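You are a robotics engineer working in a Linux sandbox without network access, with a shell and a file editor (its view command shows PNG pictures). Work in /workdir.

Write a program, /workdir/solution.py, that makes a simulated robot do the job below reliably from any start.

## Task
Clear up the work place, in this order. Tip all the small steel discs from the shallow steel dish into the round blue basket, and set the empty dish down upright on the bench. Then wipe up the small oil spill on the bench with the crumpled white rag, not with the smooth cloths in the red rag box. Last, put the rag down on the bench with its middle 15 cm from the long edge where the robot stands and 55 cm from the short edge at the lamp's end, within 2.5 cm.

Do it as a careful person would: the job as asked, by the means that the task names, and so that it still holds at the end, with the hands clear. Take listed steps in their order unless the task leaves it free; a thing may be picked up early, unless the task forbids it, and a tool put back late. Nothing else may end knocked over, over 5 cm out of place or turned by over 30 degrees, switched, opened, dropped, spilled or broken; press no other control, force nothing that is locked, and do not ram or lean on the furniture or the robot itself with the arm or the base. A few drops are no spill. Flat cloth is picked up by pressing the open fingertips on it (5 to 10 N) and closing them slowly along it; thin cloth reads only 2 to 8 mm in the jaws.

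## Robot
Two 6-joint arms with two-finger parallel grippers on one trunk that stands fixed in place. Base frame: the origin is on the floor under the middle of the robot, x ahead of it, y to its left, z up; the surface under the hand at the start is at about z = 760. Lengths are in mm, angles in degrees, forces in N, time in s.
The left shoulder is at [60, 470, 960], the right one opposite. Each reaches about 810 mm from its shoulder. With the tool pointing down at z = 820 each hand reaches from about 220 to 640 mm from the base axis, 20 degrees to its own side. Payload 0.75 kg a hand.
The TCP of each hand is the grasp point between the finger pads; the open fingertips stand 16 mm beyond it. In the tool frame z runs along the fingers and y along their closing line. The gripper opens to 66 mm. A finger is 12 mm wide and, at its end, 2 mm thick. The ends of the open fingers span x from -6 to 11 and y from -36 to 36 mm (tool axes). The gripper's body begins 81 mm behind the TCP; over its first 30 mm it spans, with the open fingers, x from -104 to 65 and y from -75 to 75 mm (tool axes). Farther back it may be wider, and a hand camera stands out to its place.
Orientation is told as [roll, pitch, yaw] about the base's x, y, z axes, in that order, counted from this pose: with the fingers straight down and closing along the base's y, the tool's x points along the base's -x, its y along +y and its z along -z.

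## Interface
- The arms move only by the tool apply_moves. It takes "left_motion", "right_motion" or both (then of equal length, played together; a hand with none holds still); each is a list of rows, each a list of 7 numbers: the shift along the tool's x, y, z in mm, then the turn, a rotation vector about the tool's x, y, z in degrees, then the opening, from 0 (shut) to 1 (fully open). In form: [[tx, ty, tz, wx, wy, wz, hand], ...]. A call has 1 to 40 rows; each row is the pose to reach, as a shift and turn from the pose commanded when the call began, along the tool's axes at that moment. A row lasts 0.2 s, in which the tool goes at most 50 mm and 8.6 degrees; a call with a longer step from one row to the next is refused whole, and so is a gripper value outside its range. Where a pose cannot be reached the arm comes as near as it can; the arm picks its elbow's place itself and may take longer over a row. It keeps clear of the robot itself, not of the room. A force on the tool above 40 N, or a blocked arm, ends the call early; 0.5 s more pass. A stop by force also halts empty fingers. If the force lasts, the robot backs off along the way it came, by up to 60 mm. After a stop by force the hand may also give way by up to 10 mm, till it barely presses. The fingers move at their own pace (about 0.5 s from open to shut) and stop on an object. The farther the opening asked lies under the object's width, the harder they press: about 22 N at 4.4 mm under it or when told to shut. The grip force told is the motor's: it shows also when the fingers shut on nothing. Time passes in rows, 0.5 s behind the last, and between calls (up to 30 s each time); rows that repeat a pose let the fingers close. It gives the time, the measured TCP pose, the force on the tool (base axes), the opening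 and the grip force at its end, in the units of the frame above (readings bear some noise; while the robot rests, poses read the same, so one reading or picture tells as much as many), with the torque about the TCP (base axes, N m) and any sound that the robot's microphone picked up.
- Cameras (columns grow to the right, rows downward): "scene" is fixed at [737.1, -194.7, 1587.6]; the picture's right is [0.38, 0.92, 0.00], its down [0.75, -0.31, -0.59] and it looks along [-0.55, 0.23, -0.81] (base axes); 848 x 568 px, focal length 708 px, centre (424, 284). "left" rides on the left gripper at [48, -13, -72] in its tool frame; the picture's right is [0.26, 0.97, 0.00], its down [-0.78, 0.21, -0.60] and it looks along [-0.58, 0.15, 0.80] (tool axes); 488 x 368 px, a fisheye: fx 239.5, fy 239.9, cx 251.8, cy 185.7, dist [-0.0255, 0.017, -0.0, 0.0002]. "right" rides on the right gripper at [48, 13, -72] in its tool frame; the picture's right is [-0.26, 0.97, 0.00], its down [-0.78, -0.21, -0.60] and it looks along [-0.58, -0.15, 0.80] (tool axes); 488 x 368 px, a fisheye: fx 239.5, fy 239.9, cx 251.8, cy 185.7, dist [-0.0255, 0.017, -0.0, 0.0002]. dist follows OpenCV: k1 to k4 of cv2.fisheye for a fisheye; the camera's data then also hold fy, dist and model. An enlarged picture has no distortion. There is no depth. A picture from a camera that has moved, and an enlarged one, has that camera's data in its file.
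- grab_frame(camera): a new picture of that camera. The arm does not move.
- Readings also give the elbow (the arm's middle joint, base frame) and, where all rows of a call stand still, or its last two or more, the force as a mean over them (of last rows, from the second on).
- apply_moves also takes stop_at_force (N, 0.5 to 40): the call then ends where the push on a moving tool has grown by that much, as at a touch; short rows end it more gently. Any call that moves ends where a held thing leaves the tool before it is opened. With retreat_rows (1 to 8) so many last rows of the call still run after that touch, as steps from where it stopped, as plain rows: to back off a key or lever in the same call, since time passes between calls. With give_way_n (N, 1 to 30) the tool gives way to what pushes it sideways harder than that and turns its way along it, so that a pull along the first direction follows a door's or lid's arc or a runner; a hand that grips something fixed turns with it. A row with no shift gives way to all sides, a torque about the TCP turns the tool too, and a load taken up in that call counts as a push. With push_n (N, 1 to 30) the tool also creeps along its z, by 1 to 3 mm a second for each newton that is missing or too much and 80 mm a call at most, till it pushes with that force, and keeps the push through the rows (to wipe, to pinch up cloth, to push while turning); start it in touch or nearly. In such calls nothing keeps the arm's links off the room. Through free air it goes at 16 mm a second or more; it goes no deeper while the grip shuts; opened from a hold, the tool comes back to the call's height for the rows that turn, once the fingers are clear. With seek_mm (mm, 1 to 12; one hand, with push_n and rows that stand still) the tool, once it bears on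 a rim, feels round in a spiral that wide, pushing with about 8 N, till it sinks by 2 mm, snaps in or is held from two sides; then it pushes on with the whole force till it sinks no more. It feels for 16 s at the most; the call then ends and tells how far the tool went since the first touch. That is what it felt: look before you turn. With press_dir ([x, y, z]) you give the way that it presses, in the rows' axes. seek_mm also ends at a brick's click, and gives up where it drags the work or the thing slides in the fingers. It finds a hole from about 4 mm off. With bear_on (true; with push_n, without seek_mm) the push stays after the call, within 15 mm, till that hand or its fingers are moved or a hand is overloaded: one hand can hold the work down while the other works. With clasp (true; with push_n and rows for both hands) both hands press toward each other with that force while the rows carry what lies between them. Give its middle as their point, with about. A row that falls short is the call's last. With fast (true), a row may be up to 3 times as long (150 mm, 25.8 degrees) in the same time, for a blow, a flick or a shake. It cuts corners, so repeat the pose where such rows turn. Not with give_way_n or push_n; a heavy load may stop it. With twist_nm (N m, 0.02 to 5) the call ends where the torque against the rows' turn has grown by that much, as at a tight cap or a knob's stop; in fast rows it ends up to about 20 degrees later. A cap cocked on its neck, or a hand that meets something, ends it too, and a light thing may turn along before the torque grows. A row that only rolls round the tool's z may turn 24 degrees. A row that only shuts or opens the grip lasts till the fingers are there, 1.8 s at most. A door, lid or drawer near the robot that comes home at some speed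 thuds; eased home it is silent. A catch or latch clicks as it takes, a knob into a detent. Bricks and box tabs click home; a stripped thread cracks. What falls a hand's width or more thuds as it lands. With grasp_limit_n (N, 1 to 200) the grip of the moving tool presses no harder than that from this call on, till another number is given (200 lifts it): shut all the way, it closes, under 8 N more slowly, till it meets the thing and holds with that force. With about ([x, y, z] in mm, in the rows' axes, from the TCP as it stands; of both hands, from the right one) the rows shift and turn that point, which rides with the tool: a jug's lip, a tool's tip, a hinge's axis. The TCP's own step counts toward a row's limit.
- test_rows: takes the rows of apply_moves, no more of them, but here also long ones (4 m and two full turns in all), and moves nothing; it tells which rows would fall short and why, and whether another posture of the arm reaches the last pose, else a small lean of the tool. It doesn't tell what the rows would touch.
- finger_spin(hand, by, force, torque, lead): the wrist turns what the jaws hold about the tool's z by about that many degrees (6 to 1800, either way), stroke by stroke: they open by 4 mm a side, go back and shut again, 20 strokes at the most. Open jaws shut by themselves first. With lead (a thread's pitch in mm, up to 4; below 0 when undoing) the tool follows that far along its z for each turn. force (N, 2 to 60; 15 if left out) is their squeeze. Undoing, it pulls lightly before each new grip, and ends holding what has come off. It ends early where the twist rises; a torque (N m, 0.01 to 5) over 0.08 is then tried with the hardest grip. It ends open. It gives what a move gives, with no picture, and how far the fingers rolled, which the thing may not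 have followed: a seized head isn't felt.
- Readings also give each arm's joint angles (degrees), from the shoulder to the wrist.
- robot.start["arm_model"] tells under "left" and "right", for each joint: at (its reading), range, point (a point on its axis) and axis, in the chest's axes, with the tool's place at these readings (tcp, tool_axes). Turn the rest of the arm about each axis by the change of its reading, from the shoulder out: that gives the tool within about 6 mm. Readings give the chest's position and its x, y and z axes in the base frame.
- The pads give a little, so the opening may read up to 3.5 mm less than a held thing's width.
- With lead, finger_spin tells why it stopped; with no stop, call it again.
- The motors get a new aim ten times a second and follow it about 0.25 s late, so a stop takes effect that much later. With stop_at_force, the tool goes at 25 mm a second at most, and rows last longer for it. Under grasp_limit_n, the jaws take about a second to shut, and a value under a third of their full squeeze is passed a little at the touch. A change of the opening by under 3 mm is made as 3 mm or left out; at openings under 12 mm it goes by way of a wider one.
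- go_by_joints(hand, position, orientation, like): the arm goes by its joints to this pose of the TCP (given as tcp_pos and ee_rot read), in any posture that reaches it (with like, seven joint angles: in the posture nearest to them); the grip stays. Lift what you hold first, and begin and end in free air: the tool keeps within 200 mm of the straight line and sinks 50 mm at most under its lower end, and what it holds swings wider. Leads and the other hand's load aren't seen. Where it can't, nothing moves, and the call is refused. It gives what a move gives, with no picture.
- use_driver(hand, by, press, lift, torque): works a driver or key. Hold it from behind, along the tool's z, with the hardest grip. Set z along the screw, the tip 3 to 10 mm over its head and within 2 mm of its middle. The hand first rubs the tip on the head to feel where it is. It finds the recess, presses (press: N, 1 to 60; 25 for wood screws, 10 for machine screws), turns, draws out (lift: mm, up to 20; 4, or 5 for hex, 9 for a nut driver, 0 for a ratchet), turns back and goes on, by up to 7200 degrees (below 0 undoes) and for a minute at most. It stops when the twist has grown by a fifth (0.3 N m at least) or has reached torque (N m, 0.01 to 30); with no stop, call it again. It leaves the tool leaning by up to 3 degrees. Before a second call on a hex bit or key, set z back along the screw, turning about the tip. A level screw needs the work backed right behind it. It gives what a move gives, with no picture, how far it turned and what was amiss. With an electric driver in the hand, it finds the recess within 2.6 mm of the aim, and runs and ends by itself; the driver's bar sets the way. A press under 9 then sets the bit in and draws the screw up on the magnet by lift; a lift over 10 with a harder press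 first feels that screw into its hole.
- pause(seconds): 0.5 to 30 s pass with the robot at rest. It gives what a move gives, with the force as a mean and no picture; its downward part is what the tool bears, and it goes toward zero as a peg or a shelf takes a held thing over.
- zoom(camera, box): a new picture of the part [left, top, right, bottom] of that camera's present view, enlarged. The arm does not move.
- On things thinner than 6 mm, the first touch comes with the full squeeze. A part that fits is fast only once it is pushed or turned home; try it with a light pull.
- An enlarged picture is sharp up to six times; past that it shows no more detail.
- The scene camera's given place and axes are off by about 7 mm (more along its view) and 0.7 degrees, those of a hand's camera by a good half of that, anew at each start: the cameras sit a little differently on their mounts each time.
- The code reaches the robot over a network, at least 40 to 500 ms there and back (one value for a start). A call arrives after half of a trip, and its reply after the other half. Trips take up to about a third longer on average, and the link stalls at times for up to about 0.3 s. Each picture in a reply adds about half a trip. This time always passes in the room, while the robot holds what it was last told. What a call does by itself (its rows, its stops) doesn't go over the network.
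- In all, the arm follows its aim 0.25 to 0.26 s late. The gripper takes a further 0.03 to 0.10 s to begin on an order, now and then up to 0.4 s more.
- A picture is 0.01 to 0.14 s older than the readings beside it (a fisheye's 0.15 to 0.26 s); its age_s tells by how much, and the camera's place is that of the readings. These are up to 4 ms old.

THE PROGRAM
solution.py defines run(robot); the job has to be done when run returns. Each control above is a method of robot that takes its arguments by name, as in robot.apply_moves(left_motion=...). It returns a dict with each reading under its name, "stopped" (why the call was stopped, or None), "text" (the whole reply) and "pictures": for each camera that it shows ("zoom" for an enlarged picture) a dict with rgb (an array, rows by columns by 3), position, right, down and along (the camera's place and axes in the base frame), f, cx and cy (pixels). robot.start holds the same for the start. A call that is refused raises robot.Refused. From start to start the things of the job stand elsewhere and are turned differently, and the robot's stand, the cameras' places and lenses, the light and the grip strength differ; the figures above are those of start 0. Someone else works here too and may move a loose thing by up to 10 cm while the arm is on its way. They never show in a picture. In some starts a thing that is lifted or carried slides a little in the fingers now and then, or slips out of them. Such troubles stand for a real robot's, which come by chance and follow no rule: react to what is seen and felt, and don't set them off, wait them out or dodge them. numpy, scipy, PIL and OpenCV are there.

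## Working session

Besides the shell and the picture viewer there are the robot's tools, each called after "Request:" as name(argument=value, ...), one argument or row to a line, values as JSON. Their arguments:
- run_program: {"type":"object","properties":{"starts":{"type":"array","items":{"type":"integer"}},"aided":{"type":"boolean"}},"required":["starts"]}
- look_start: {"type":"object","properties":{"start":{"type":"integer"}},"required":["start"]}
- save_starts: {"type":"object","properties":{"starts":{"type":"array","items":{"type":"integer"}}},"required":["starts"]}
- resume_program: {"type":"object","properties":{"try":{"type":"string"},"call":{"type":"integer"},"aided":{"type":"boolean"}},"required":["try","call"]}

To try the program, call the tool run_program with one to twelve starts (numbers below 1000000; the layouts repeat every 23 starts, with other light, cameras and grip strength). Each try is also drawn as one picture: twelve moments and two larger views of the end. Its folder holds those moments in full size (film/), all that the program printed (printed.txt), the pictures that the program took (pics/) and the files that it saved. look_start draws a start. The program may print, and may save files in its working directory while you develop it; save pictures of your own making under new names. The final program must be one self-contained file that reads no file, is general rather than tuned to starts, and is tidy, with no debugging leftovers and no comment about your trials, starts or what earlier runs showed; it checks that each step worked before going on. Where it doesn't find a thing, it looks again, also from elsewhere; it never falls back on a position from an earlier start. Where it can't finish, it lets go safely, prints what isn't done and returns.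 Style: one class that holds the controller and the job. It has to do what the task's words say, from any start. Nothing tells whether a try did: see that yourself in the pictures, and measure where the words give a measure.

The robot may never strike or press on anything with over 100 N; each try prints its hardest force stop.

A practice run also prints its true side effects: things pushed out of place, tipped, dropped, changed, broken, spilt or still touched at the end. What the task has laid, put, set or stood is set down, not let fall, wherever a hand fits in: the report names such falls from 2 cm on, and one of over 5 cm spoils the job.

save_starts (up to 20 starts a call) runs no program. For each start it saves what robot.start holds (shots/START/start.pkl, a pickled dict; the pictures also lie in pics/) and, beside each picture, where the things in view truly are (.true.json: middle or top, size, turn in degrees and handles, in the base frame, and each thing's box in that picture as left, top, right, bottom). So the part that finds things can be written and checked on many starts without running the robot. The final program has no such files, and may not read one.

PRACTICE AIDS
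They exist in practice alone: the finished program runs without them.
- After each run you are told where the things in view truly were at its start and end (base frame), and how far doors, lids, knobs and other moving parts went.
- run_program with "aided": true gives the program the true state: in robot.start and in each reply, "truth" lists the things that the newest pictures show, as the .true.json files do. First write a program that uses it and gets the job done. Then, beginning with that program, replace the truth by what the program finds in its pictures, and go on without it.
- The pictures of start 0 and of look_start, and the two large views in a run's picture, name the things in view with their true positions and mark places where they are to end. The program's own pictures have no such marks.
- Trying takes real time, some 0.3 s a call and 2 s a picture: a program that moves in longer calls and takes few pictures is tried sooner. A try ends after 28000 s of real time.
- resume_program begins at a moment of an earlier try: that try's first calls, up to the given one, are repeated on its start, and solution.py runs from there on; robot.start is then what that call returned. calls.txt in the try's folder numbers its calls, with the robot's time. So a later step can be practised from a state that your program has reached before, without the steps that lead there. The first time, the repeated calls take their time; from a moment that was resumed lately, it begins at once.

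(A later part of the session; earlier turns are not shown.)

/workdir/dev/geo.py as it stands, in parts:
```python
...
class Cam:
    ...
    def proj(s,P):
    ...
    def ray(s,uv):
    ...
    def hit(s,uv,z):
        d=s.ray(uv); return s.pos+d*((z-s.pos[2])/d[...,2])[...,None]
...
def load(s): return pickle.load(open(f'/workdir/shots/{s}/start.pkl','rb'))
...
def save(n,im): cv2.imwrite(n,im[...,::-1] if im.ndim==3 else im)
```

View /workdir/dev/t.png

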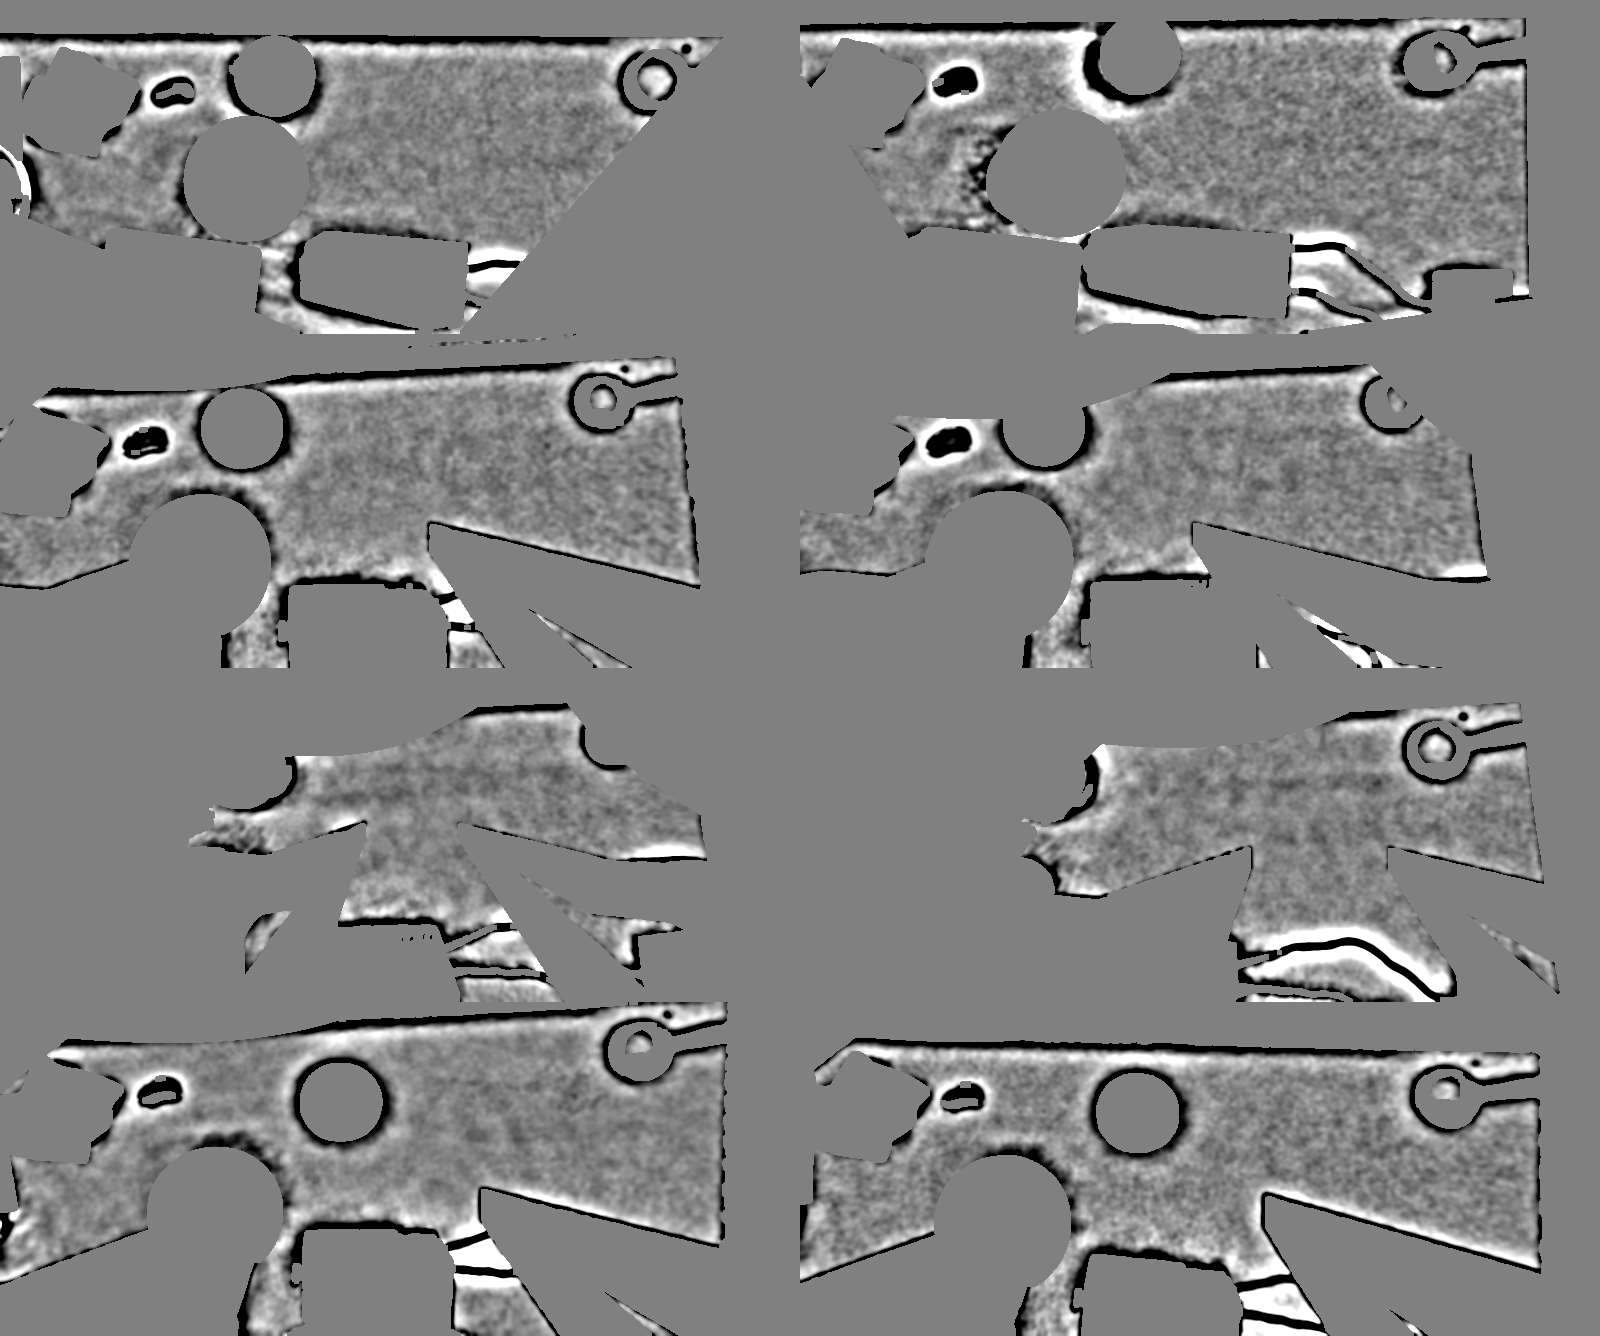

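```bash
cd /workdir/dev && cat > pose.py <<'E'
from geo import *
from scipy.optimize import least_squares
from scipy.spatial import cKDTree
import copy,sys
np.set_printoptions(precision=1,suppress=True,linewidth=200)
R0=np.diag([-1.,1,-1])
def Rm(e): return Rot.from_euler('xyz',e,degrees=True).as_matrix()@R0
def masks(im):
    f=cv2.GaussianBlur(im.astype(np.float32),(0,0),0.7)
    r,g,b=f[...,0],f[...,1],f[...,2]
    bench=(g>35)&(r<0.72*g)&(b>0.7*g)&(b<1.17*g)
    blue=(b>60)&(b>1.17*g)&(r<0.8*b)&(b-r>40)
    return bench,blue
def outline(m,amin=200,holes=False):
    M=cv2.resize(cv2.GaussianBlur(m.astype(np.float32),(0,0),0.8),None,fx=3,fy=3,interpolation=cv2.INTER_LINEAR)>0.5
    cs,_=cv2.findContours(M.astype(np.uint8),cv2.RETR_LIST if holes else cv2.RETR_EXTERNAL,cv2.CHAIN_APPROX_NONE)
    cs=[c[::3,0] for c in cs if cv2.contourArea(c)>9*amin]
    if not cs: return np.zeros((0,2))
    P=(np.vstack(cs)+0.5)/3
    h,w=m.shape
    return P[(P[:,0]>2)&(P[:,1]>2)&(P[:,0]<w-2)&(P[:,1]<h-2)]
def moved(cam,x):
    c=copy.copy(cam); c.R=Rot.from_rotvec(np.radians(x[:3])).as_matrix()@cam.R; c.pos=cam.pos+x[3:6]; return c
def fit(cam,dish,bask,ex,ey,x0=None,show=False):
    be,bl=masks(cam.rgb)
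    Pb=outline(be,holes=True); Pl=outline(cv2.morphologyEx(bl.astype(np.uint8),cv2.MORPH_CLOSE,np.ones((3,3))))
    def res(c,k,P):
        z={'long':760,'short':760,'dish':783,'bask':823}[k]
        def f(P):
            H=c.hit(P,z)
            if k=='long': return H[:,0]-ex,H
            if k=='short': return H[:,1]-ey,H
            if k=='dish': return np.hypot(*(H[:,:2]-dish[:2]).T)-RD,H
            return np.hypot(*(H[:,:2]-bask[:2]).T)-RB,H
        d,H=f(P); g=np.hypot(f(P+[.5,0])[0]-d,f(P+[0,.5])[0]-d)*2
        return d/(g+1e-9),H,d
    x=np.zeros(6) if x0 is None else x0.copy()
    for gate in [14,10,6,4,2.5,2,1.5,1.5]:
        c=moved(cam,x); S={}
        for k,P in (('long',Pb),('short',Pb),('dish',Pb),('bask',Pl)):
            if not len(P): continue
            d,H,dm=res(c,k,P); ok=(abs(d)<gate)&(abs(dm)<4*gate)&(c.ray(P)[:,2]<-0.2)
            if k=='long': ok&=(H[:,1]<ey-30)&(H[:,1]>-600)&(np.hypot(*(H[:,:2]-dish[:2]).T)>75)
            if k=='short': ok&=(H[:,0]<560)&(H[:,0]>ex+80)
            if k in('dish','bask'):
                ce=(dish if k=='dish' else bask)[:2]; n=H[:,:2]-ce; n/=np.linalg.norm(n,axis=1)[:,None]
                v=(c.pos-H); ok&=(n*v[:,:2]).sum(1)/v[:,2]<0.35
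            if ok.sum()>8: S[k]=P[ok]
        fun=lambda x: np.concatenate([res(moved(cam,x),k,P)[0]/np.sqrt(3) for k,P in S.items()]+[x[:3]/4,x[3:]/(3 if gate>4 else 10)])
        o=least_squares(fun,x,loss='soft_l1',f_scale=gate/4); x=o.x
    sd=np.sqrt(np.diag(np.linalg.inv(o.jac.T@o.jac)))
    if show:
        im=cam.rgb.copy()
        for k,P in S.items():
            for p in P: im[int(p[1]),int(p[0])]=(255,0,0)
        return x,sd,S,im
    return x,sd,S
RD=54.;RB=83.
if __name__=='__main__':
    log=pickle.load(open('../runs/004_start0/log.pkl','rb'))
    x0={'left':None,'right':None}; ims=[]
    for i,r in enumerate(log):
        if i and not r['tag'].startswith('pic'): continue
        st=log[i-1] if i else r
        for h,p in r['pictures'].items():
            if h=='scene': continue
            cam=Cam(p)
            x,sd,S,im=fit(cam,np.array([278,94.]),np.array([445,40.]),195,820,x0[h],True)
            if x0[h] is None: x0[h]=x
            tcp=np.array(st[h+'_tcp_pos']); Rt=Rm(st[h+'_ee_rot'])
            c=moved(cam,x); tt=c.pos+c.R@cam.R.T@(tcp-cam.pos)
            print(h,tcp,np.round(st[h+'_ee_rot']),'rot',x[:3],'pos',x[3:],'tcp',tt-tcp,'sd',sd,{k:len(v) for k,v in S.items()})
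            ims.append(im)
    sel=[0,1,3,4,8,10,11,13,20,21,22,23]
    save('t.png',np.vstack([np.hstack([ims[j] for j in sel[i:i+4]]) for i in (0,4,8)]))
E
python3 pose.py
```

```text
right [ 276.5  -86.7 1081.7] [-1.  0.  0.] rot [-4.6  1.3  4.3] pos [17.4 22.2 12.1] tcp [16.9 19.8 12.3] sd [0.5 0.4 0.1 3.  3.2 1.7] {'long': 331, 'dish': 178, 'bask': 155}
left [ 314.7  162.1 1082.2] [ 0.  0. -0.] rot [ 3.2  4.5 -3.3] pos [22.   3.8 12.5] tcp [17.   5.3  9.6] sd [0.1 0.4 0.1 2.5 0.9 0.9] {'long': 216, 'short': 56, 'dish': 138, 'bask': 190}
right [ 302.3 -297.6 1072.3] [-1.  2.  0.] rot [-3.4 -0.3  4.9] pos [ 4.3  1.4 10.7] tcp [ 5.9  1.  11.8] sd [1.3 0.7 0.3 5.9 8.4 9.7] {'long': 141, 'dish': 22, 'bask': 74}
left [348.9 149.5 999.2] [ 0.  0. -0.] rot [ 3.3  4.1 -3.5] pos [14.5  4.4 14. ] tcp [10.1  5.8 11.5] sd [0.1 0.3 0.1 1.5 0.6 0.7] {'long': 125, 'short': 53, 'dish': 111, 'bask': 242}
left [348.7 149.4 899.3] [ 0.  0. -0.] rot [ 4.4  1.9 -3.3] pos [ 4.1  0.8 10. ] tcp [2.5 3.6 9.5] sd [0.2 0.3 0.1 0.9 0.8 0.6] {'long': 66, 'dish': 188, 'bask': 147}
left [348.6 299.4 889.9] [ 1.  2. -0.] rot [ 2.1  3.1 -3.6] pos [ 2.6  4.  10.9] tcp [-0.6  3.7  8.9] sd [0.7 1.6 0.4 7.3 8.1 2.7] {'long': 74, 'short': 27, 'dish': 39}
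left [348.8 448.8 892.2] [ 0.  2. -0.] rot [ 1.3  3.3 -4.7] pos [-6.6  0.8  4.8] tcp [-9.9 -1.2  2.5] sd [ 2.2  0.7  1.  11.2 10.3 17.8] {'long': 79, 'short': 81}
left [348.4 449.9 987.9] [ 0.  2. -0.] rot [ 1.4  3.1 -4.1] pos [-6.1  0.9  2.7] tcp [-9.2 -0.5  0.5] sd [ 1.4  0.6  0.5  7.  10.4 13. ] {'long': 119, 'short': 97}
left [348.3 303.  995.2] [ 0.  1. -0.] rot [ 1.9  3.3 -3. ] pos [ 4.1 11.3  9.8] tcp [ 0.5 11.4  7.5] sd [0.2 0.3 0.1 1.9 3.3 1.2] {'long': 131, 'short': 97, 'dish': 91, 'bask': 62}
left [400.2  52.  992.8] [ 1.  1. -0.] rot [ 3.3  2.8 -3. ] pos [9.2 6.  7.6] tcp [6.4 7.8 6.2] sd [0.1 0.2 0.1 1.  0.5 0.6] {'long': 64, 'short': 18, 'dish': 93, 'bask': 367}
left [350.8   1.  916.6] [ 0.  0. -0.] rot [ 2.3  3.1 -2.7] pos [13.6 10.3 13.2] tcp [10.4 10.9 11.2] sd [0.2 0.1 0.1 0.4 0.9 0.7] {'long': 70, 'dish': 147, 'bask': 390}
left [348.8 149.5 933.4] [ 2. -0. 44.] rot [ 2.4  3.7 -3.7] pos [10.6  3.2  9.4] tcp [9.  4.5 9.7] sd [0.1 0.1 0.1 0.6 0.6 0.3] {'long': 209, 'short': 12, 'dish': 113, 'bask': 210}
left [349.  150.8 933.5] [  0.   2. -45.] rot [ 2.7  4.  -3.7] pos [16.1  7.3 13.8] tcp [ 9.4  8.4 10. ] sd [0.3 0.2 0.1 0.9 1.2 0.9] {'long': 141, 'dish': 128, 'bask': 172}
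left [349.4 150.6 933.6] [ -1.   2. -90.] rot [ 3.   4.  -3.4] pos [17.   5.1 10.4] tcp [9.2 8.5 7.5] sd [0.5 0.1 0.3 1.  2.1 1.2] {'long': 243, 'dish': 163, 'bask': 145}
left [347.7 151.8 944.5] [ 0. 20. -0.] rot [ 1.4  4.  -4.5] pos [14.3  5.5 13.8] tcp [ 9.6  6.2 12.9] sd [0.1 0.2 0.1 1.1 0.4 0.4] {'long': 448, 'short': 21, 'dish': 129, 'bask': 153}
left [349.6 150.8 934.5] [  2. -18.  -0.] rot [ 4.9  4.2 -2.1] pos [12.4  4.9 11.5] tcp [8.9 7.1 7.8] sd [0.1 0.7 0.3 2.3 0.8 1.9] {'short': 24, 'dish': 61, 'bask': 176}
left [347.9 151.6 944.3] [21.  0.  0.] rot [ 3.1  0.1 -1.4] pos [-6.   4.8  7.8] tcp [-5.1  6.9  9.8] sd [0.3 1.6 0.4 6.9 1.5 1.2] {'long': 89, 'short': 18, 'dish': 170, 'bask': 30}
left [349.1 150.5 934.1] [-18.   2.  -0.] rot [ 5.2  1.  -3.9] pos [ 0.3 -3.1  8.2] tcp [-1.6  0.5  6.6] sd [0.3 0.2 0.1 1.1 1.2 0.6] {'long': 72, 'dish': 196, 'bask': 161}
left [347.8 153.1 895.2] [0. 1. 0.] rot [ 3.7  2.2 -3.2] pos [3.7 2.2 9.8] tcp [1.7 4.3 8.9] sd [0.2 0.2 0.1 0.8 0.8 0.6] {'long': 71, 'dish': 195, 'bask': 125}
left [ 333.8  346.7 1071.9] [1. 1. 0.] rot [ 2.1  3.5 -3.2] pos [ 6.2 -0.8  8.4] tcp [ 2.5 -0.7  6.1] sd [0.2 0.4 0.1 2.5 3.2 1. ] {'long': 167, 'short': 90, 'dish': 116, 'bask': 60}
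right [ 347.5 -204.4  995.9] [-1.  1.  0.] rot [-2.7  0.8  5.6] pos [ 7.8 -5.4  7.8] tcp [ 8.2 -4.4  7.9] sd [1.  0.7 0.3 4.2 6.7 4.1] {'long': 79, 'dish': 28, 'bask': 94}
right [ 350.4 -200.9  880.6] [-0.  0.  0.] rot [ -0.7  -0.8 -10.6] pos [  0.4  74.4 -36. ] tcp [ -1.9  65.  -35.1] sd [2.3 2.1 1.9 7.7 4.5 3.7] {'long': 70, 'bask': 52}
right [348.9 -54.2 874. ] [-1.  1.  0.] rot [-5.1  1.6  5.2] pos [1.8 7.2 6.7] tcp [1.1 4.9 6.7] sd [0.2 0.3 0.2 1.  0.9 1. ] {'long': 13, 'dish': 79, 'bask': 143}
right [350.8 -51.3 970.2] [-3.  2.  0.] rot [-2.9 -0.4  5. ] pos [ 2.1  6.8 -3.6] tcp [ 4.   7.1 -2.5] sd [0.2 0.2 0.1 1.1 0.7 0.8] {'long': 96, 'dish': 110, 'bask': 300}
right [329.   25.2 892.7] [-1.  1.  0.] rot [-7.4  0.6  6.8] pos [ 3.7 21.9 -2.1] tcp [ 5.  18.  -0.4] sd [0.5 0.3 0.3 1.  1.8 0.6] {'long': 66, 'dish': 240, 'bask': 146}
right [348.6 -99.5 929.3] [-0.  3. 45.] rot [-3.5  1.2  6.3] pos [16.5  7.4  7.2] tcp [12.5  6.9  5. ] sd [0.3 0.3 0.2 2.1 1.2 1.2] {'long': 162, 'dish': 22, 'bask': 194}
right [ 349.  -100.6  928.6] [ -3.  -0. -45.] rot [22.1  7.7 -9.3] pos [ 29.  -28.1 -34.3] tcp [ 12.9   0.7 -48.5] sd [2.5 1.8 2.1 7.6 1.4 5.4] {'long': 257, 'bask': 78}
right [ 348.  -101.5  943.8] [-1. 20. -0.] rot [-2.5 -0.4  5.2] pos [ 1.6  5.5 -0.1] tcp [3.6 3.7 0.6] sd [0.2 0.2 0.1 0.9 0.5 0.6] {'long': 264, 'dish': 116, 'bask': 190}
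```

```bash
cd /workdir/dev && cat > kin.py <<'E'
from geo import *
R0=np.diag([-1.,1,-1])
def Rm(e): return Rot.from_euler('xyz',e,degrees=True).as_matrix()@R0
def fk(m,q):
    R=np.eye(3);p=np.zeros(3)
    for a,pt,q0,qi in zip(m['axis'],m['point'],m['at'],q):
        a=np.array(a); 
        if not a.any(): continue
        Ri=Rot.from_rotvec(a/np.linalg.norm(a)*np.radians(qi-q0)).as_matrix()
        p=p+R@(pt-Ri@pt); R=R@Ri
    return R@m['tcp']+p+[0,0,960], R@np.array(m['tool_axes']).T
if __name__=='__main__':
    np.set_printoptions(precision=2,suppress=True,linewidth=200)
    log=pickle.load(open('../runs/004_start0/log.pkl','rb'))
    for i,r in enumerate(log):
        if i and r['tag'].startswith('pic') and i%3==0:
            h=r['tag'][4:]; st=log[i-1]; p,R=fk(log[0]['arm_model'][h],st[h+'_joint angles'])
            c=Cam(r['pictures'][h]); Rt=Rm(st[h+'_ee_rot'])
            print(h,p-st[h+'_tcp_pos'],np.degrees(Rot.from_matrix(R@Rt.T).as_rotvec()),Rt.T@(c.pos-st[h+'_tcp_pos']),np.degrees(Rot.from_matrix(Rt.T@c.R).as_rotvec()))
    for s in (1,2,3):
        d=load(s); h='left'; c=Cam(d['pictures'][h]); Rt=Rm(d[h+'_ee_rot']); print(Rt.T@(c.pos-d[h+'_tcp_pos']),np.degrees(Rot.from_matrix(Rt.T@c.R).as_rotvec()),c.fx,c.fy,c.cx,c.cy,c.k)
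    z=[r for r in log[1:] if r['tag']=='zoom']
    a=z[1]['pictures']['zoom']['rgb']; b=z[0]['pictures']['zoom']['rgb']
    P=[r for r in log[1:] if r['tag'].startswith('pic')]
    c=cv2.resize(P[8]['pictures']['left']['rgb'],None,fx=2,fy=2,interpolation=cv2.INTER_CUBIC)[:568]
    save('t.png',np.hstack([a,c]))
E
python3 kin.py
```

```text
right [0.16 0.27 0.17] [ 0.04 -0.13  0.04] [ 47.47  12.72 -73.54] [-25.71 -33.42 100.86]
left [-0.11 -0.31 -0.33] [-0.01  0.    0.01] [ 49.43 -12.44 -71.21] [-31.16 -23.98  72.4 ]
left [-0.09  0.26 -0.21] [0.06 0.08 0.07] [ 49.06 -13.21 -71.78] [-31.21 -24.    72.49]
left [-0.33 -0.24  0.09] [-0.04  0.03 -0.03] [ 48.7  -12.26 -71.26] [-31.15 -23.94  72.41]
left [0.04 0.31 0.13] [-0.01 -0.02 -0.  ] [ 48.44 -12.85 -71.26] [-31.18 -23.98  72.4 ]
left [ 0.06 -0.29  0.02] [0.   0.01 0.02] [ 49.09 -12.5  -71.44] [-31.08 -24.06  72.39]
right [-0.28  0.29  0.25] [ 0.04 -0.03  0.11] [ 47.38  13.4  -73.35] [-25.77 -33.38 100.78]
right [-0.34  0.29  0.56] [ 0.01 -0.    0.01] [ 47.59  12.75 -74.04] [-25.65 -33.36 100.79]
right [ 0.17 -0.27  0.19] [-0.02 -0.04 -0.06] [ 48.    13.14 -73.54] [-25.73 -33.4  100.84]
[ 48.02 -13.3  -71.38] [-31.16 -24.01  72.42] 239.5 239.9 251.8 185.7 [-0.03  0.02 -0.    0.  ]
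[ 48.2  -13.3  -71.17] [-31.13 -24.04  72.45] 239.5 239.9 251.8 185.7 [-0.03  0.02 -0.    0.  ]
[ 48.03 -13.18 -71.6 ] [-31.21 -24.07  72.43] 239.5 239.9 251.8 185.7 [-0.03  0.02 -0.    0.  ]
```

View /workdir/dev/t.png

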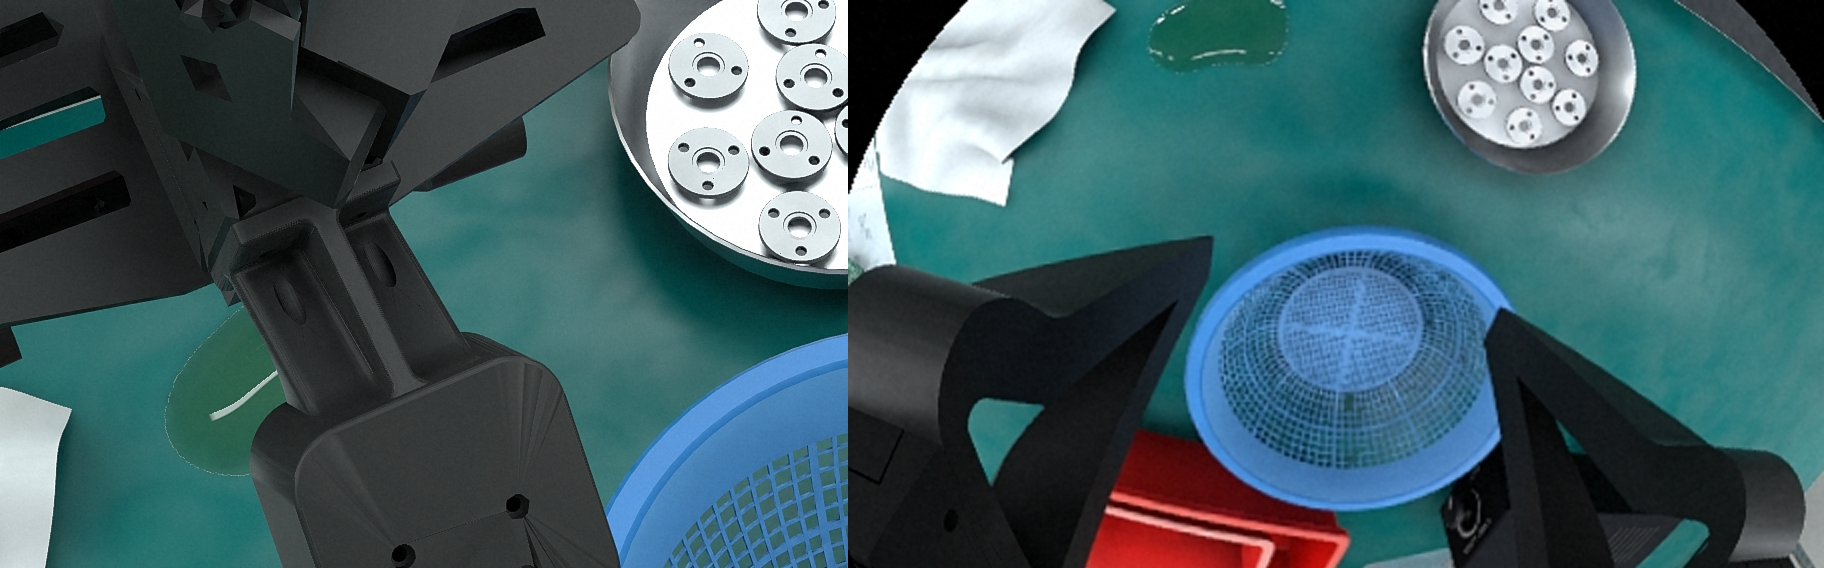

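```bash
cd /workdir/dev && cat > fing.py <<'E'
from kin import *
def toolcam(d,h):
    c=Cam(d['pictures'][h]); Rt=Rm(d[h+'_ee_rot']); c.pos=np.array([48,-13 if h=='left' else 13,-72.]); c.R=Rt.T@c.R; return c
if __name__=='__main__':
    out=[]
    for h in('left','right'):
        acc=[]
        for s in range(40):
            im=load(s)['pictures'][h]['rgb']; acc.append(im)
        m=np.median(acc,0).astype(np.uint8); m=(255*(m/255.)**0.55).astype(np.uint8)
        m=cv2.resize(m,None,fx=2,fy=2,interpolation=cv2.INTER_CUBIC)
        c=toolcam(load(0),h)
        for sg in(-1,1):
            for z in (16,0,-16,-32,-48):
                P=np.array([[x,sg*33,z] for x in np.arange(-30,31,5)])
                for p,q in zip(c.proj(P),P): cv2.circle(m,tuple(np.round(p*2).astype(int)),3 if q[0]==0 else 1,(255,255,0) if q[0]>=0 else (255,0,0),-1)
        out.append(m)
    save('t.png',np.hstack(out))
E
python3 fing.py
```

```text
(no output)
```

View /workdir/dev/t.png

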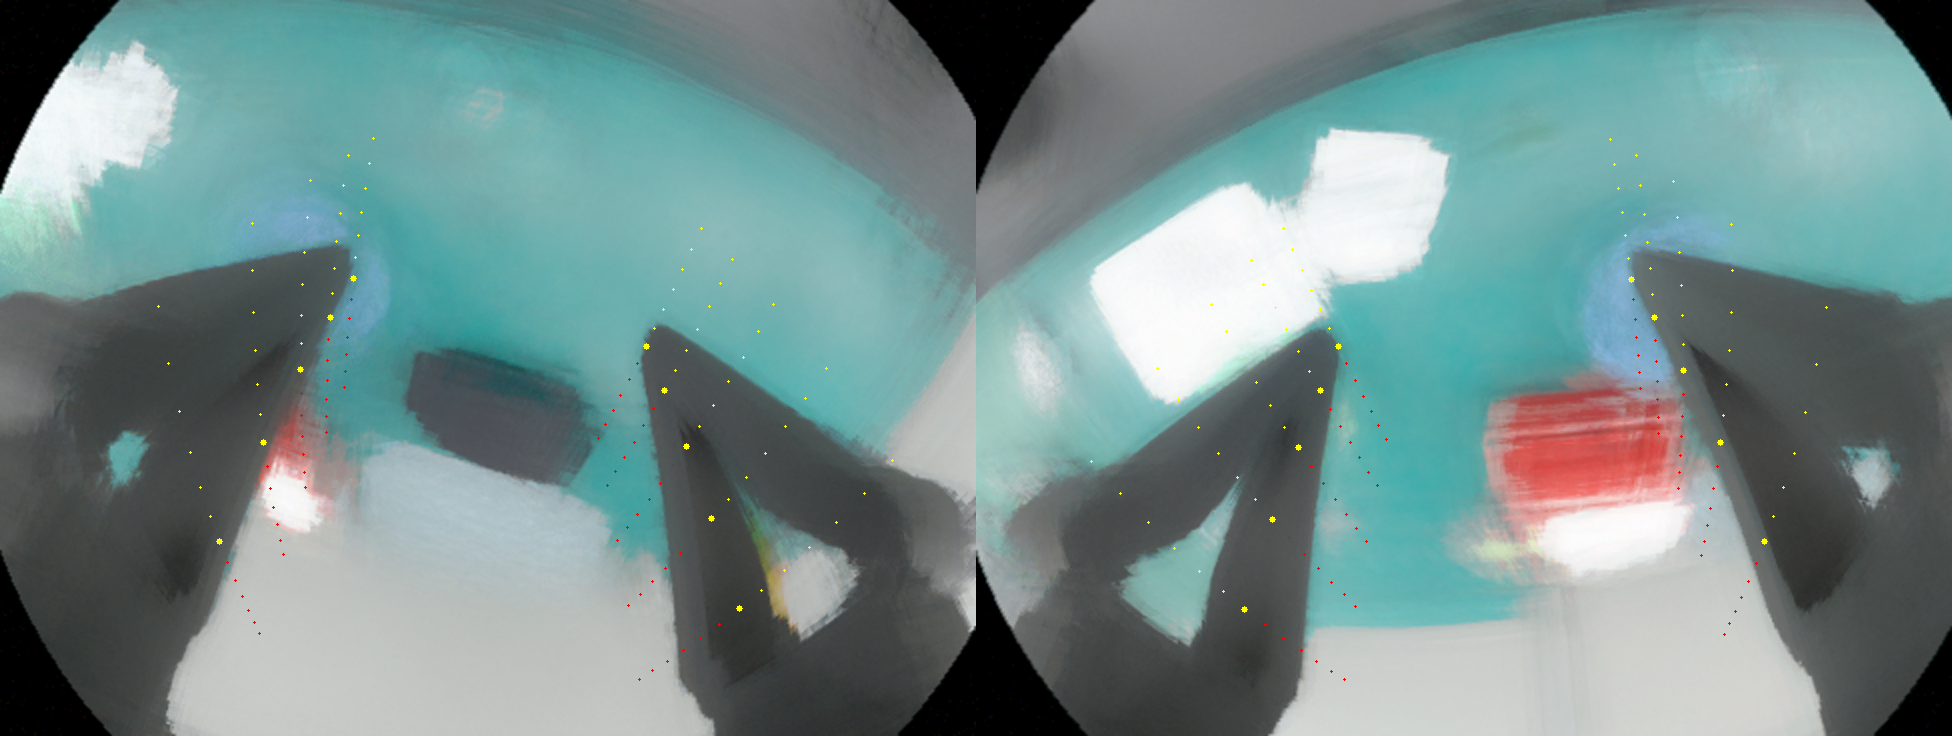

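```bash
cd /workdir/dev && cat > rapid.py <<'E'
from kin import *
from scipy.optimize import least_squares
from scipy.ndimage import map_coordinates, gaussian_filter1d
import copy,sys
np.set_printoptions(precision=1,suppress=True,linewidth=200)
def fingermask(cam,tcp,Rt,w):
    h,wd=cam.rgb.shape[:2]; m=np.zeros((h,wd),np.uint8)
    for sg in(-1,1):
        P=[[x,sg*(w/2+y),z] for x0,x1,y1,z in((-5,9,4,18),(-18,33,35,-42),(-25,30,45,-62)) for x in(x0,x1) for y in(-1,y1)]
        cv2.fillConvexPoly(m,cv2.convexHull(np.round(cam.proj(np.array(P)@Rt.T+tcp)).astype(np.int32)),1)
    m=cv2.dilate(m,np.ones((13,13),np.uint8))
    v,u=np.mgrid[:h,:wd]; m[np.hypot(u-cam.cx,v-cam.cy)>250]=1; m[-25:]=1; m[:2]=1; m[:,:2]=1; m[:,-2:]=1
    return m
def moved(cam,x):
    c=copy.copy(cam); c.R=Rot.from_rotvec(np.radians(x[:3])).as_matrix()@cam.R; c.pos=cam.pos+x[3:6]; return c
def model(W):
    out={}
    t=np.arange(-500,W['ey']-10,8.); out['long']=(np.c_[t*0+W['ex'],t,t*0+760],np.tile([-1.,0,0],(len(t),1)))
    t=np.arange(W['ex']+10,W['ex']+380,8.); out['short']=(np.c_[t,t*0+W['ey'],t*0+760],np.tile([0,1.,0],(len(t),1)))
    for k,n in(('dish',60),('bask',80)):
        a=np.arange(n)*2*np.pi/n; N=np.c_[np.cos(a),np.sin(a),0*a]; out[k]=(np.array(W[k][:3])+W[k][3]*N,N)
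    return out
def measure(c,mask,W,gate):
    f=c.rgb.astype(np.float32); ch={'long':f[...,0]-f[...,1],'dish':f[...,1]-f[...,0],'bask':f[...,1]-f[...,2]}; ch['short']=ch['long']
    S={}
    for k,(P,N) in model(W).items():
        u=c.proj(P); T=np.cross(N,[0,0,1.]); t=c.proj(P+T)-u; n=np.c_[t[:,1],-t[:,0]]; n/=np.linalg.norm(n,axis=1)[:,None]
        n*=np.sign(((c.proj(P+N)-u)*n).sum(1))[:,None]
        v=c.pos-P; ok=(v[:,2]/np.linalg.norm(v,axis=1)>0.3)&((P-c.pos)@c.R[:,2]>0)
        if k in('dish','bask'): ok&=(N*v).sum(1)/v[:,2]<0.25
        if k=='long': ok&=np.hypot(*(P[:,:2]-W['dish'][:2]).T)>80
        s=np.arange(-gate-2,gate+2.01,.5); Q=u[:,None]+s[None,:,None]*n[:,None]
        prof=map_coordinates(ch[k],[Q[...,1]-.5,Q[...,0]-.5],order=1,mode='nearest')
        bad=map_coordinates(mask,[Q[...,1]-.5,Q[...,0]-.5],order=0,cval=1)
        g=gaussian_filter1d(prof,2,axis=1,order=1)*2; g[:,:3]=0; g[:,-3:]=0
        i=np.clip(g.argmax(1),1,len(s)-2); r=np.arange(len(P)); a,b,cc=g[r,i-1],g[r,i],g[r,i+1]
        off=s[i]+.5*.5*(a-cc)/np.minimum(a-2*b+cc,-1e-6)
        ok&=(b>7)&(bad[r,i]==0)&(abs(off)<gate)
        if ok.sum()>5: S[k]=(np.nonzero(ok)[0],(u+off[:,None]*n)[ok],n[ok])
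    return S
def resid(c,S,M): 
    return np.concatenate([((c.proj(M[k][0][i])-u)*n).sum(1) for k,(i,u,n) in S.items()]+[np.zeros(0)])
def frames(log):
    F=[]
    for i,r in enumerate(log):
        if i and not r['tag'].startswith('pic'): continue
        st=log[i-1] if i else r
        for h,p in r['pictures'].items():
            if h=='scene': continue
            cam=Cam(p); tcp=np.array(st[h+'_tcp_pos']); Rt=Rm(st[h+'_ee_rot'])
            F.append(dict(h=h,cam=cam,tcp=tcp,Rt=Rt,q=np.array(st[h+'_joint angles']),mask=fingermask(cam,tcp,Rt,st[h+'_width']),e=st[h+'_ee_rot'],F=st[h+'_contact_force']))
    return F
if __name__=='__main__':
    log=pickle.load(open('../runs/004_start0/log.pkl','rb')); F=frames(log)
    W=dict(ex=195,ey=820,dish=[278,94,783,53.],bask=[445,40,824,83.])
    X=[np.array([3,3.3,-3.4,6,4,8.]) if f['h']=='left' else np.array([-3,.5,5.2,3,5,3.]) for f in F]
    X0=[x.copy() for x in X]
    for it,gate in enumerate([8,5,3,2,2,2]):
        M=model(W)
        for j,f in enumerate(F):
            f['S']=measure(moved(f['cam'],X[j]),f['mask'],W,gate)
            o=least_squares(lambda x:np.r_[resid(moved(f['cam'],x),f['S'],M),(x-X0[j])/[2,2,2,8,8,8]],X[j],loss='cauchy' ,f_scale=gate/4); X[j]=o.x; f['sd']=np.sqrt(np.diag(np.linalg.inv(o.jac.T@o.jac)))*.5
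        if it>=2:
            def WW(p): return dict(ex=195+p[0],ey=820+p[1],dish=[278,94,783,p[2]],bask=[445,40,p[3],p[4]])
            def fun(v):
                M=model(WW(v[:5])) if 0 else None
                W2=WW(v[:5]); M=model(dict(W2,ex=195,ey=820)); M['long']=(M['long'][0]+[v[0],0,0],0); M['short']=(M['short'][0]+[0,v[1],0],0)
                return np.concatenate([np.r_[resid(moved(f['cam'],v[5+6*j:11+6*j]),f['S'],M),(v[5+6*j:11+6*j]-X0[j])/[2,2,2,8,8,8]] for j,f in enumerate(F)])
            o=least_squares(fun,np.r_[0,0,W['dish'][3],W['bask'][2:],np.concatenate(X)],loss='soft_l1',f_scale=.4,max_nfev=12)
            print(np.round(o.x[:5],2)); W=dict(WW(o.x[:5]),ex=195,ey=820); X=list(o.x[5:].reshape(-1,6))
    M=model(W)
    for x,f in zip(X,F):
        c=moved(f['cam'],x); tt=c.pos+c.R@f['cam'].R.T@(f['tcp']-f['cam'].pos); r=resid(c,f['S'],M)
        print(f['h'][0],np.round(f['tcp']),np.round(f['e']),'rot',x[:3],'pos',x[3:],'tcp',tt-f['tcp'],'sd',f['sd'],[len(v[0]) for k,v in f['S'].items()],round(np.median(abs(r)),2))
E
time python3 rapid.py
```

```text
[  5.7   5.8  55.2 823.5  81.9]
[  4.8   5.7  55.  822.1  81.9]
[  5.6   4.1  55.1 822.6  81.9]
[  4.2   6.8  55.  822.   81.9]
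r [ 276.  -87. 1082.] [-1.  0.  0.] rot [-1.9 -0.8  4.2] pos [ 5.6  5.8 -2.1] tcp [ 7.6  6.9 -1. ] sd [0.4 0.5 0.2 3.4 3.  2.1] [50, 19] 0.13
l [ 315.  162. 1082.] [ 0.  0. -0.] rot [ 3.5  2.3 -3.4] pos [7.8 3.6 8.3] tcp [5.8 5.3 7.3] sd [0.1 0.2 0.  1.5 0.6 0.7] [14, 33, 60, 24] 0.2
r [ 302. -298. 1072.] [-1.  2.  0.] rot [-2.7 -0.3  4.5] pos [4.4 5.3 3.5] tcp [5.9 5.4 4.4] sd [0.5 1.9 1.7 4.5 3.9 4. ] [6] 0.08
l [349. 150. 999.] [ 0.  0. -0.] rot [ 3.4  2.6 -3.5] pos [ 7.5  4.7 10.7] tcp [5.1 6.1 9.3] sd [0.1 0.3 0.1 1.5 0.4 0.7] [15, 37, 30] 0.17
l [349. 149. 899.] [ 0.  0. -0.] rot [ 4.2  3.1 -3.5] pos [ 9.6  1.9 11.8] tcp [ 6.5  4.3 10.2] sd [1.  0.5 0.3 1.4 3.6 1.6] [31, 14] 0.16
l [349. 299. 890.] [ 1.  2. -0.] rot [ 3.   3.3 -3.4] pos [6. 4. 8.] tcp [2.6 5.1 6.1] sd [1. 1. 1. 4. 4. 4.] [] nan
l [349. 449. 892.] [ 0.  2. -0.] rot [ 3.   3.3 -3.4] pos [6. 4. 8.] tcp [2.5 5.2 6.1] sd [1. 1. 1. 4. 4. 4.] [] nan
l [348. 450. 988.] [ 0.  2. -0.] rot [ 3.   3.3 -3.4] pos [6. 4. 8.] tcp [2.5 5.2 6.1] sd [1. 1. 1. 4. 4. 4.] [] nan
l [348. 303. 995.] [ 0.  1. -0.] rot [ 2.7  3.1 -3.4] pos [6.2 3.7 9.9] tcp [3.  4.4 8. ] sd [0.2 0.2 0.2 1.5 2.7 1.2] [25, 19, 9] 0.31
l [400.  52. 993.] [ 1.  1. -0.] rot [ 3.6  2.5 -3.4] pos [7.8 5.6 5.7] tcp [5.5 7.4 4.6] sd [0.1 0.2 0.1 1.  0.3 0.5] [7, 24, 65] 0.07
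l [351.   1. 917.] [ 0.  0. -0.] rot [ 2.9  2.5 -3.7] pos [11.6 10.8  9. ] tcp [ 9.3 11.5  7.6] sd [0.2 0.1 0.1 0.5 0.9 0.5] [41, 42] 0.15
l [349. 150. 933.] [ 2. -0. 44.] rot [ 2.8  2.4 -3.8] pos [6.6 2.2 8.2] tcp [6.6 4.  9.4] sd [0.8 0.8 0.3 3.3 3.1 1.6] [26, 10] 0.15
l [349. 151. 934.] [  0.   2. -45.] rot [ 4.   2.7 -3.4] pos [10.6  3.  11. ] tcp [5.8 5.8 7.6] sd [0.3 0.2 0.1 1.  1.1 0.7] [42, 40] 0.13
l [349. 151. 934.] [ -1.   2. -90.] rot [ 3.3  3.1 -3.5] pos [14.8  4.4  9.5] tcp [8.  8.2 6.4] sd [0.3 0.2 0.2 0.9 1.4 1. ] [26, 29, 29] 0.23
l [348. 152. 944.] [ 0. 20. -0.] rot [ 1.7  2.7 -4.4] pos [9.6 4.6 9.9] tcp [6.7 5.7 9.4] sd [0.1 0.3 0.1 1.4 0.5 0.4] [11, 53, 18] 0.14
l [350. 151. 934.] [  2. -18.  -0.] rot [ 4.9  2.4 -2.2] pos [7.7 5.8 6. ] tcp [6.1 7.7 4.5] sd [0.1 0.6 0.2 2.1 0.6 1.7] [13, 9, 18] 0.31
l [348. 152. 944.] [21.  0.  0.] rot [ 3.5  2.7 -2.6] pos [6.5 2.8 9.5] tcp [5.3 4.4 9.5] sd [0.1 0.1 0.1 0.7 0.5 1.1] [17, 40, 28] 0.73
l [349. 150. 934.] [-18.   2.  -0.] rot [ 3.9  2.4 -4.6] pos [7.9 2.8 8.1] tcp [3.9 4.2 5.5] sd [0.5 0.2 0.1 0.8 2.1 1.2] [39, 28] 0.17
l [348. 153. 895.] [0. 1. 0.] rot [ 3.4  3.4 -3.4] pos [ 8.8  3.4 11.5] tcp [5.4 5.  9.7] sd [0.7 0.4 0.2 1.2 2.5 1.3] [32, 12] 0.15
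l [ 334.  347. 1072.] [1. 1. 0.] rot [ 2.4  3.2 -3.4] pos [ 5.9 -2.1 10.6] tcp [ 2.6 -1.8  8.6] sd [0.2 0.2 0.2 1.3 2.1 0.6] [31, 38, 12] 0.19
r [ 348. -204.  996.] [-1.  1.  0.] rot [-3.2  0.3  4.9] pos [4.  4.7 2.8] tcp [4.9 4.6 3.4] sd [0.6 0.9 0.9 3.7 3.7 3.7] [7] 0.11
r [ 350. -201.  881.] [-0.  0.  0.] rot [-3.   0.5  5.2] pos [3. 5. 3.] tcp [3.5 5.4 3.3] sd [1. 1. 1. 4. 4. 4.] [] nan
r [349. -54. 874.] [-1.  1.  0.] rot [-2.  -0.2  5.4] pos [ 0.   0.4 -3.3] tcp [ 1.5  2.3 -2.7] sd [0.8 0.5 1.  3.2 4.  1.6] [7, 21] 0.18
r [351. -51. 970.] [-3.  2.  0.] rot [-2.1 -0.7  4.4] pos [ 0.8  5.  -8.1] tcp [ 3.   5.8 -6.9] sd [0.5 0.3 0.2 1.1 2.3 1.1] [24, 32] 0.15
r [329.  25. 893.] [-1.  1.  0.] rot [-0.9 -1.4  4.5] pos [-2.7 -0.4 -8. ] tcp [ 0.1  2.2 -6.6] sd [0.2 0.2 0.1 0.4 0.7 0.6] [36, 40] 0.14
r [ 349. -100.  929.] [-0.  3. 45.] rot [-2.8 -0.9  5.2] pos [ 3.   5.4 -0.7] tcp [ 2.2  5.5 -1.1] sd [0.5 0.6 0.8 3.6 2.2 3.1] [39] 0.09
r [ 349. -101.  929.] [ -3.  -0. -45.] rot [-3.   0.5  5.2] pos [3. 5. 3.] tcp [6.6 3.5 5.2] sd [1. 1. 1. 4. 4. 4.] [] nan
r [ 348. -102.  944.] [-1. 20. -0.] rot [-1.  -0.9  5.2] pos [ 2.3  1.  -6. ] tcp [ 5.   1.3 -5.4] sd [0.6 0.6 0.4 3.8 2.2 2.2] [27, 7] 0.14
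numpy/_core/fromnumeric.py:3860: RuntimeWarning: Mean of empty slice.
  return _methods._mean(a, axis=axis, dtype=dtype,
numpy/_core/_methods.py:144: RuntimeWarning: invalid value encountered in scalar divide
  ret = ret.dtype.type(ret / rcount)

real	0m16.951s
user	0m19.896s
sys	0m0.277s
```

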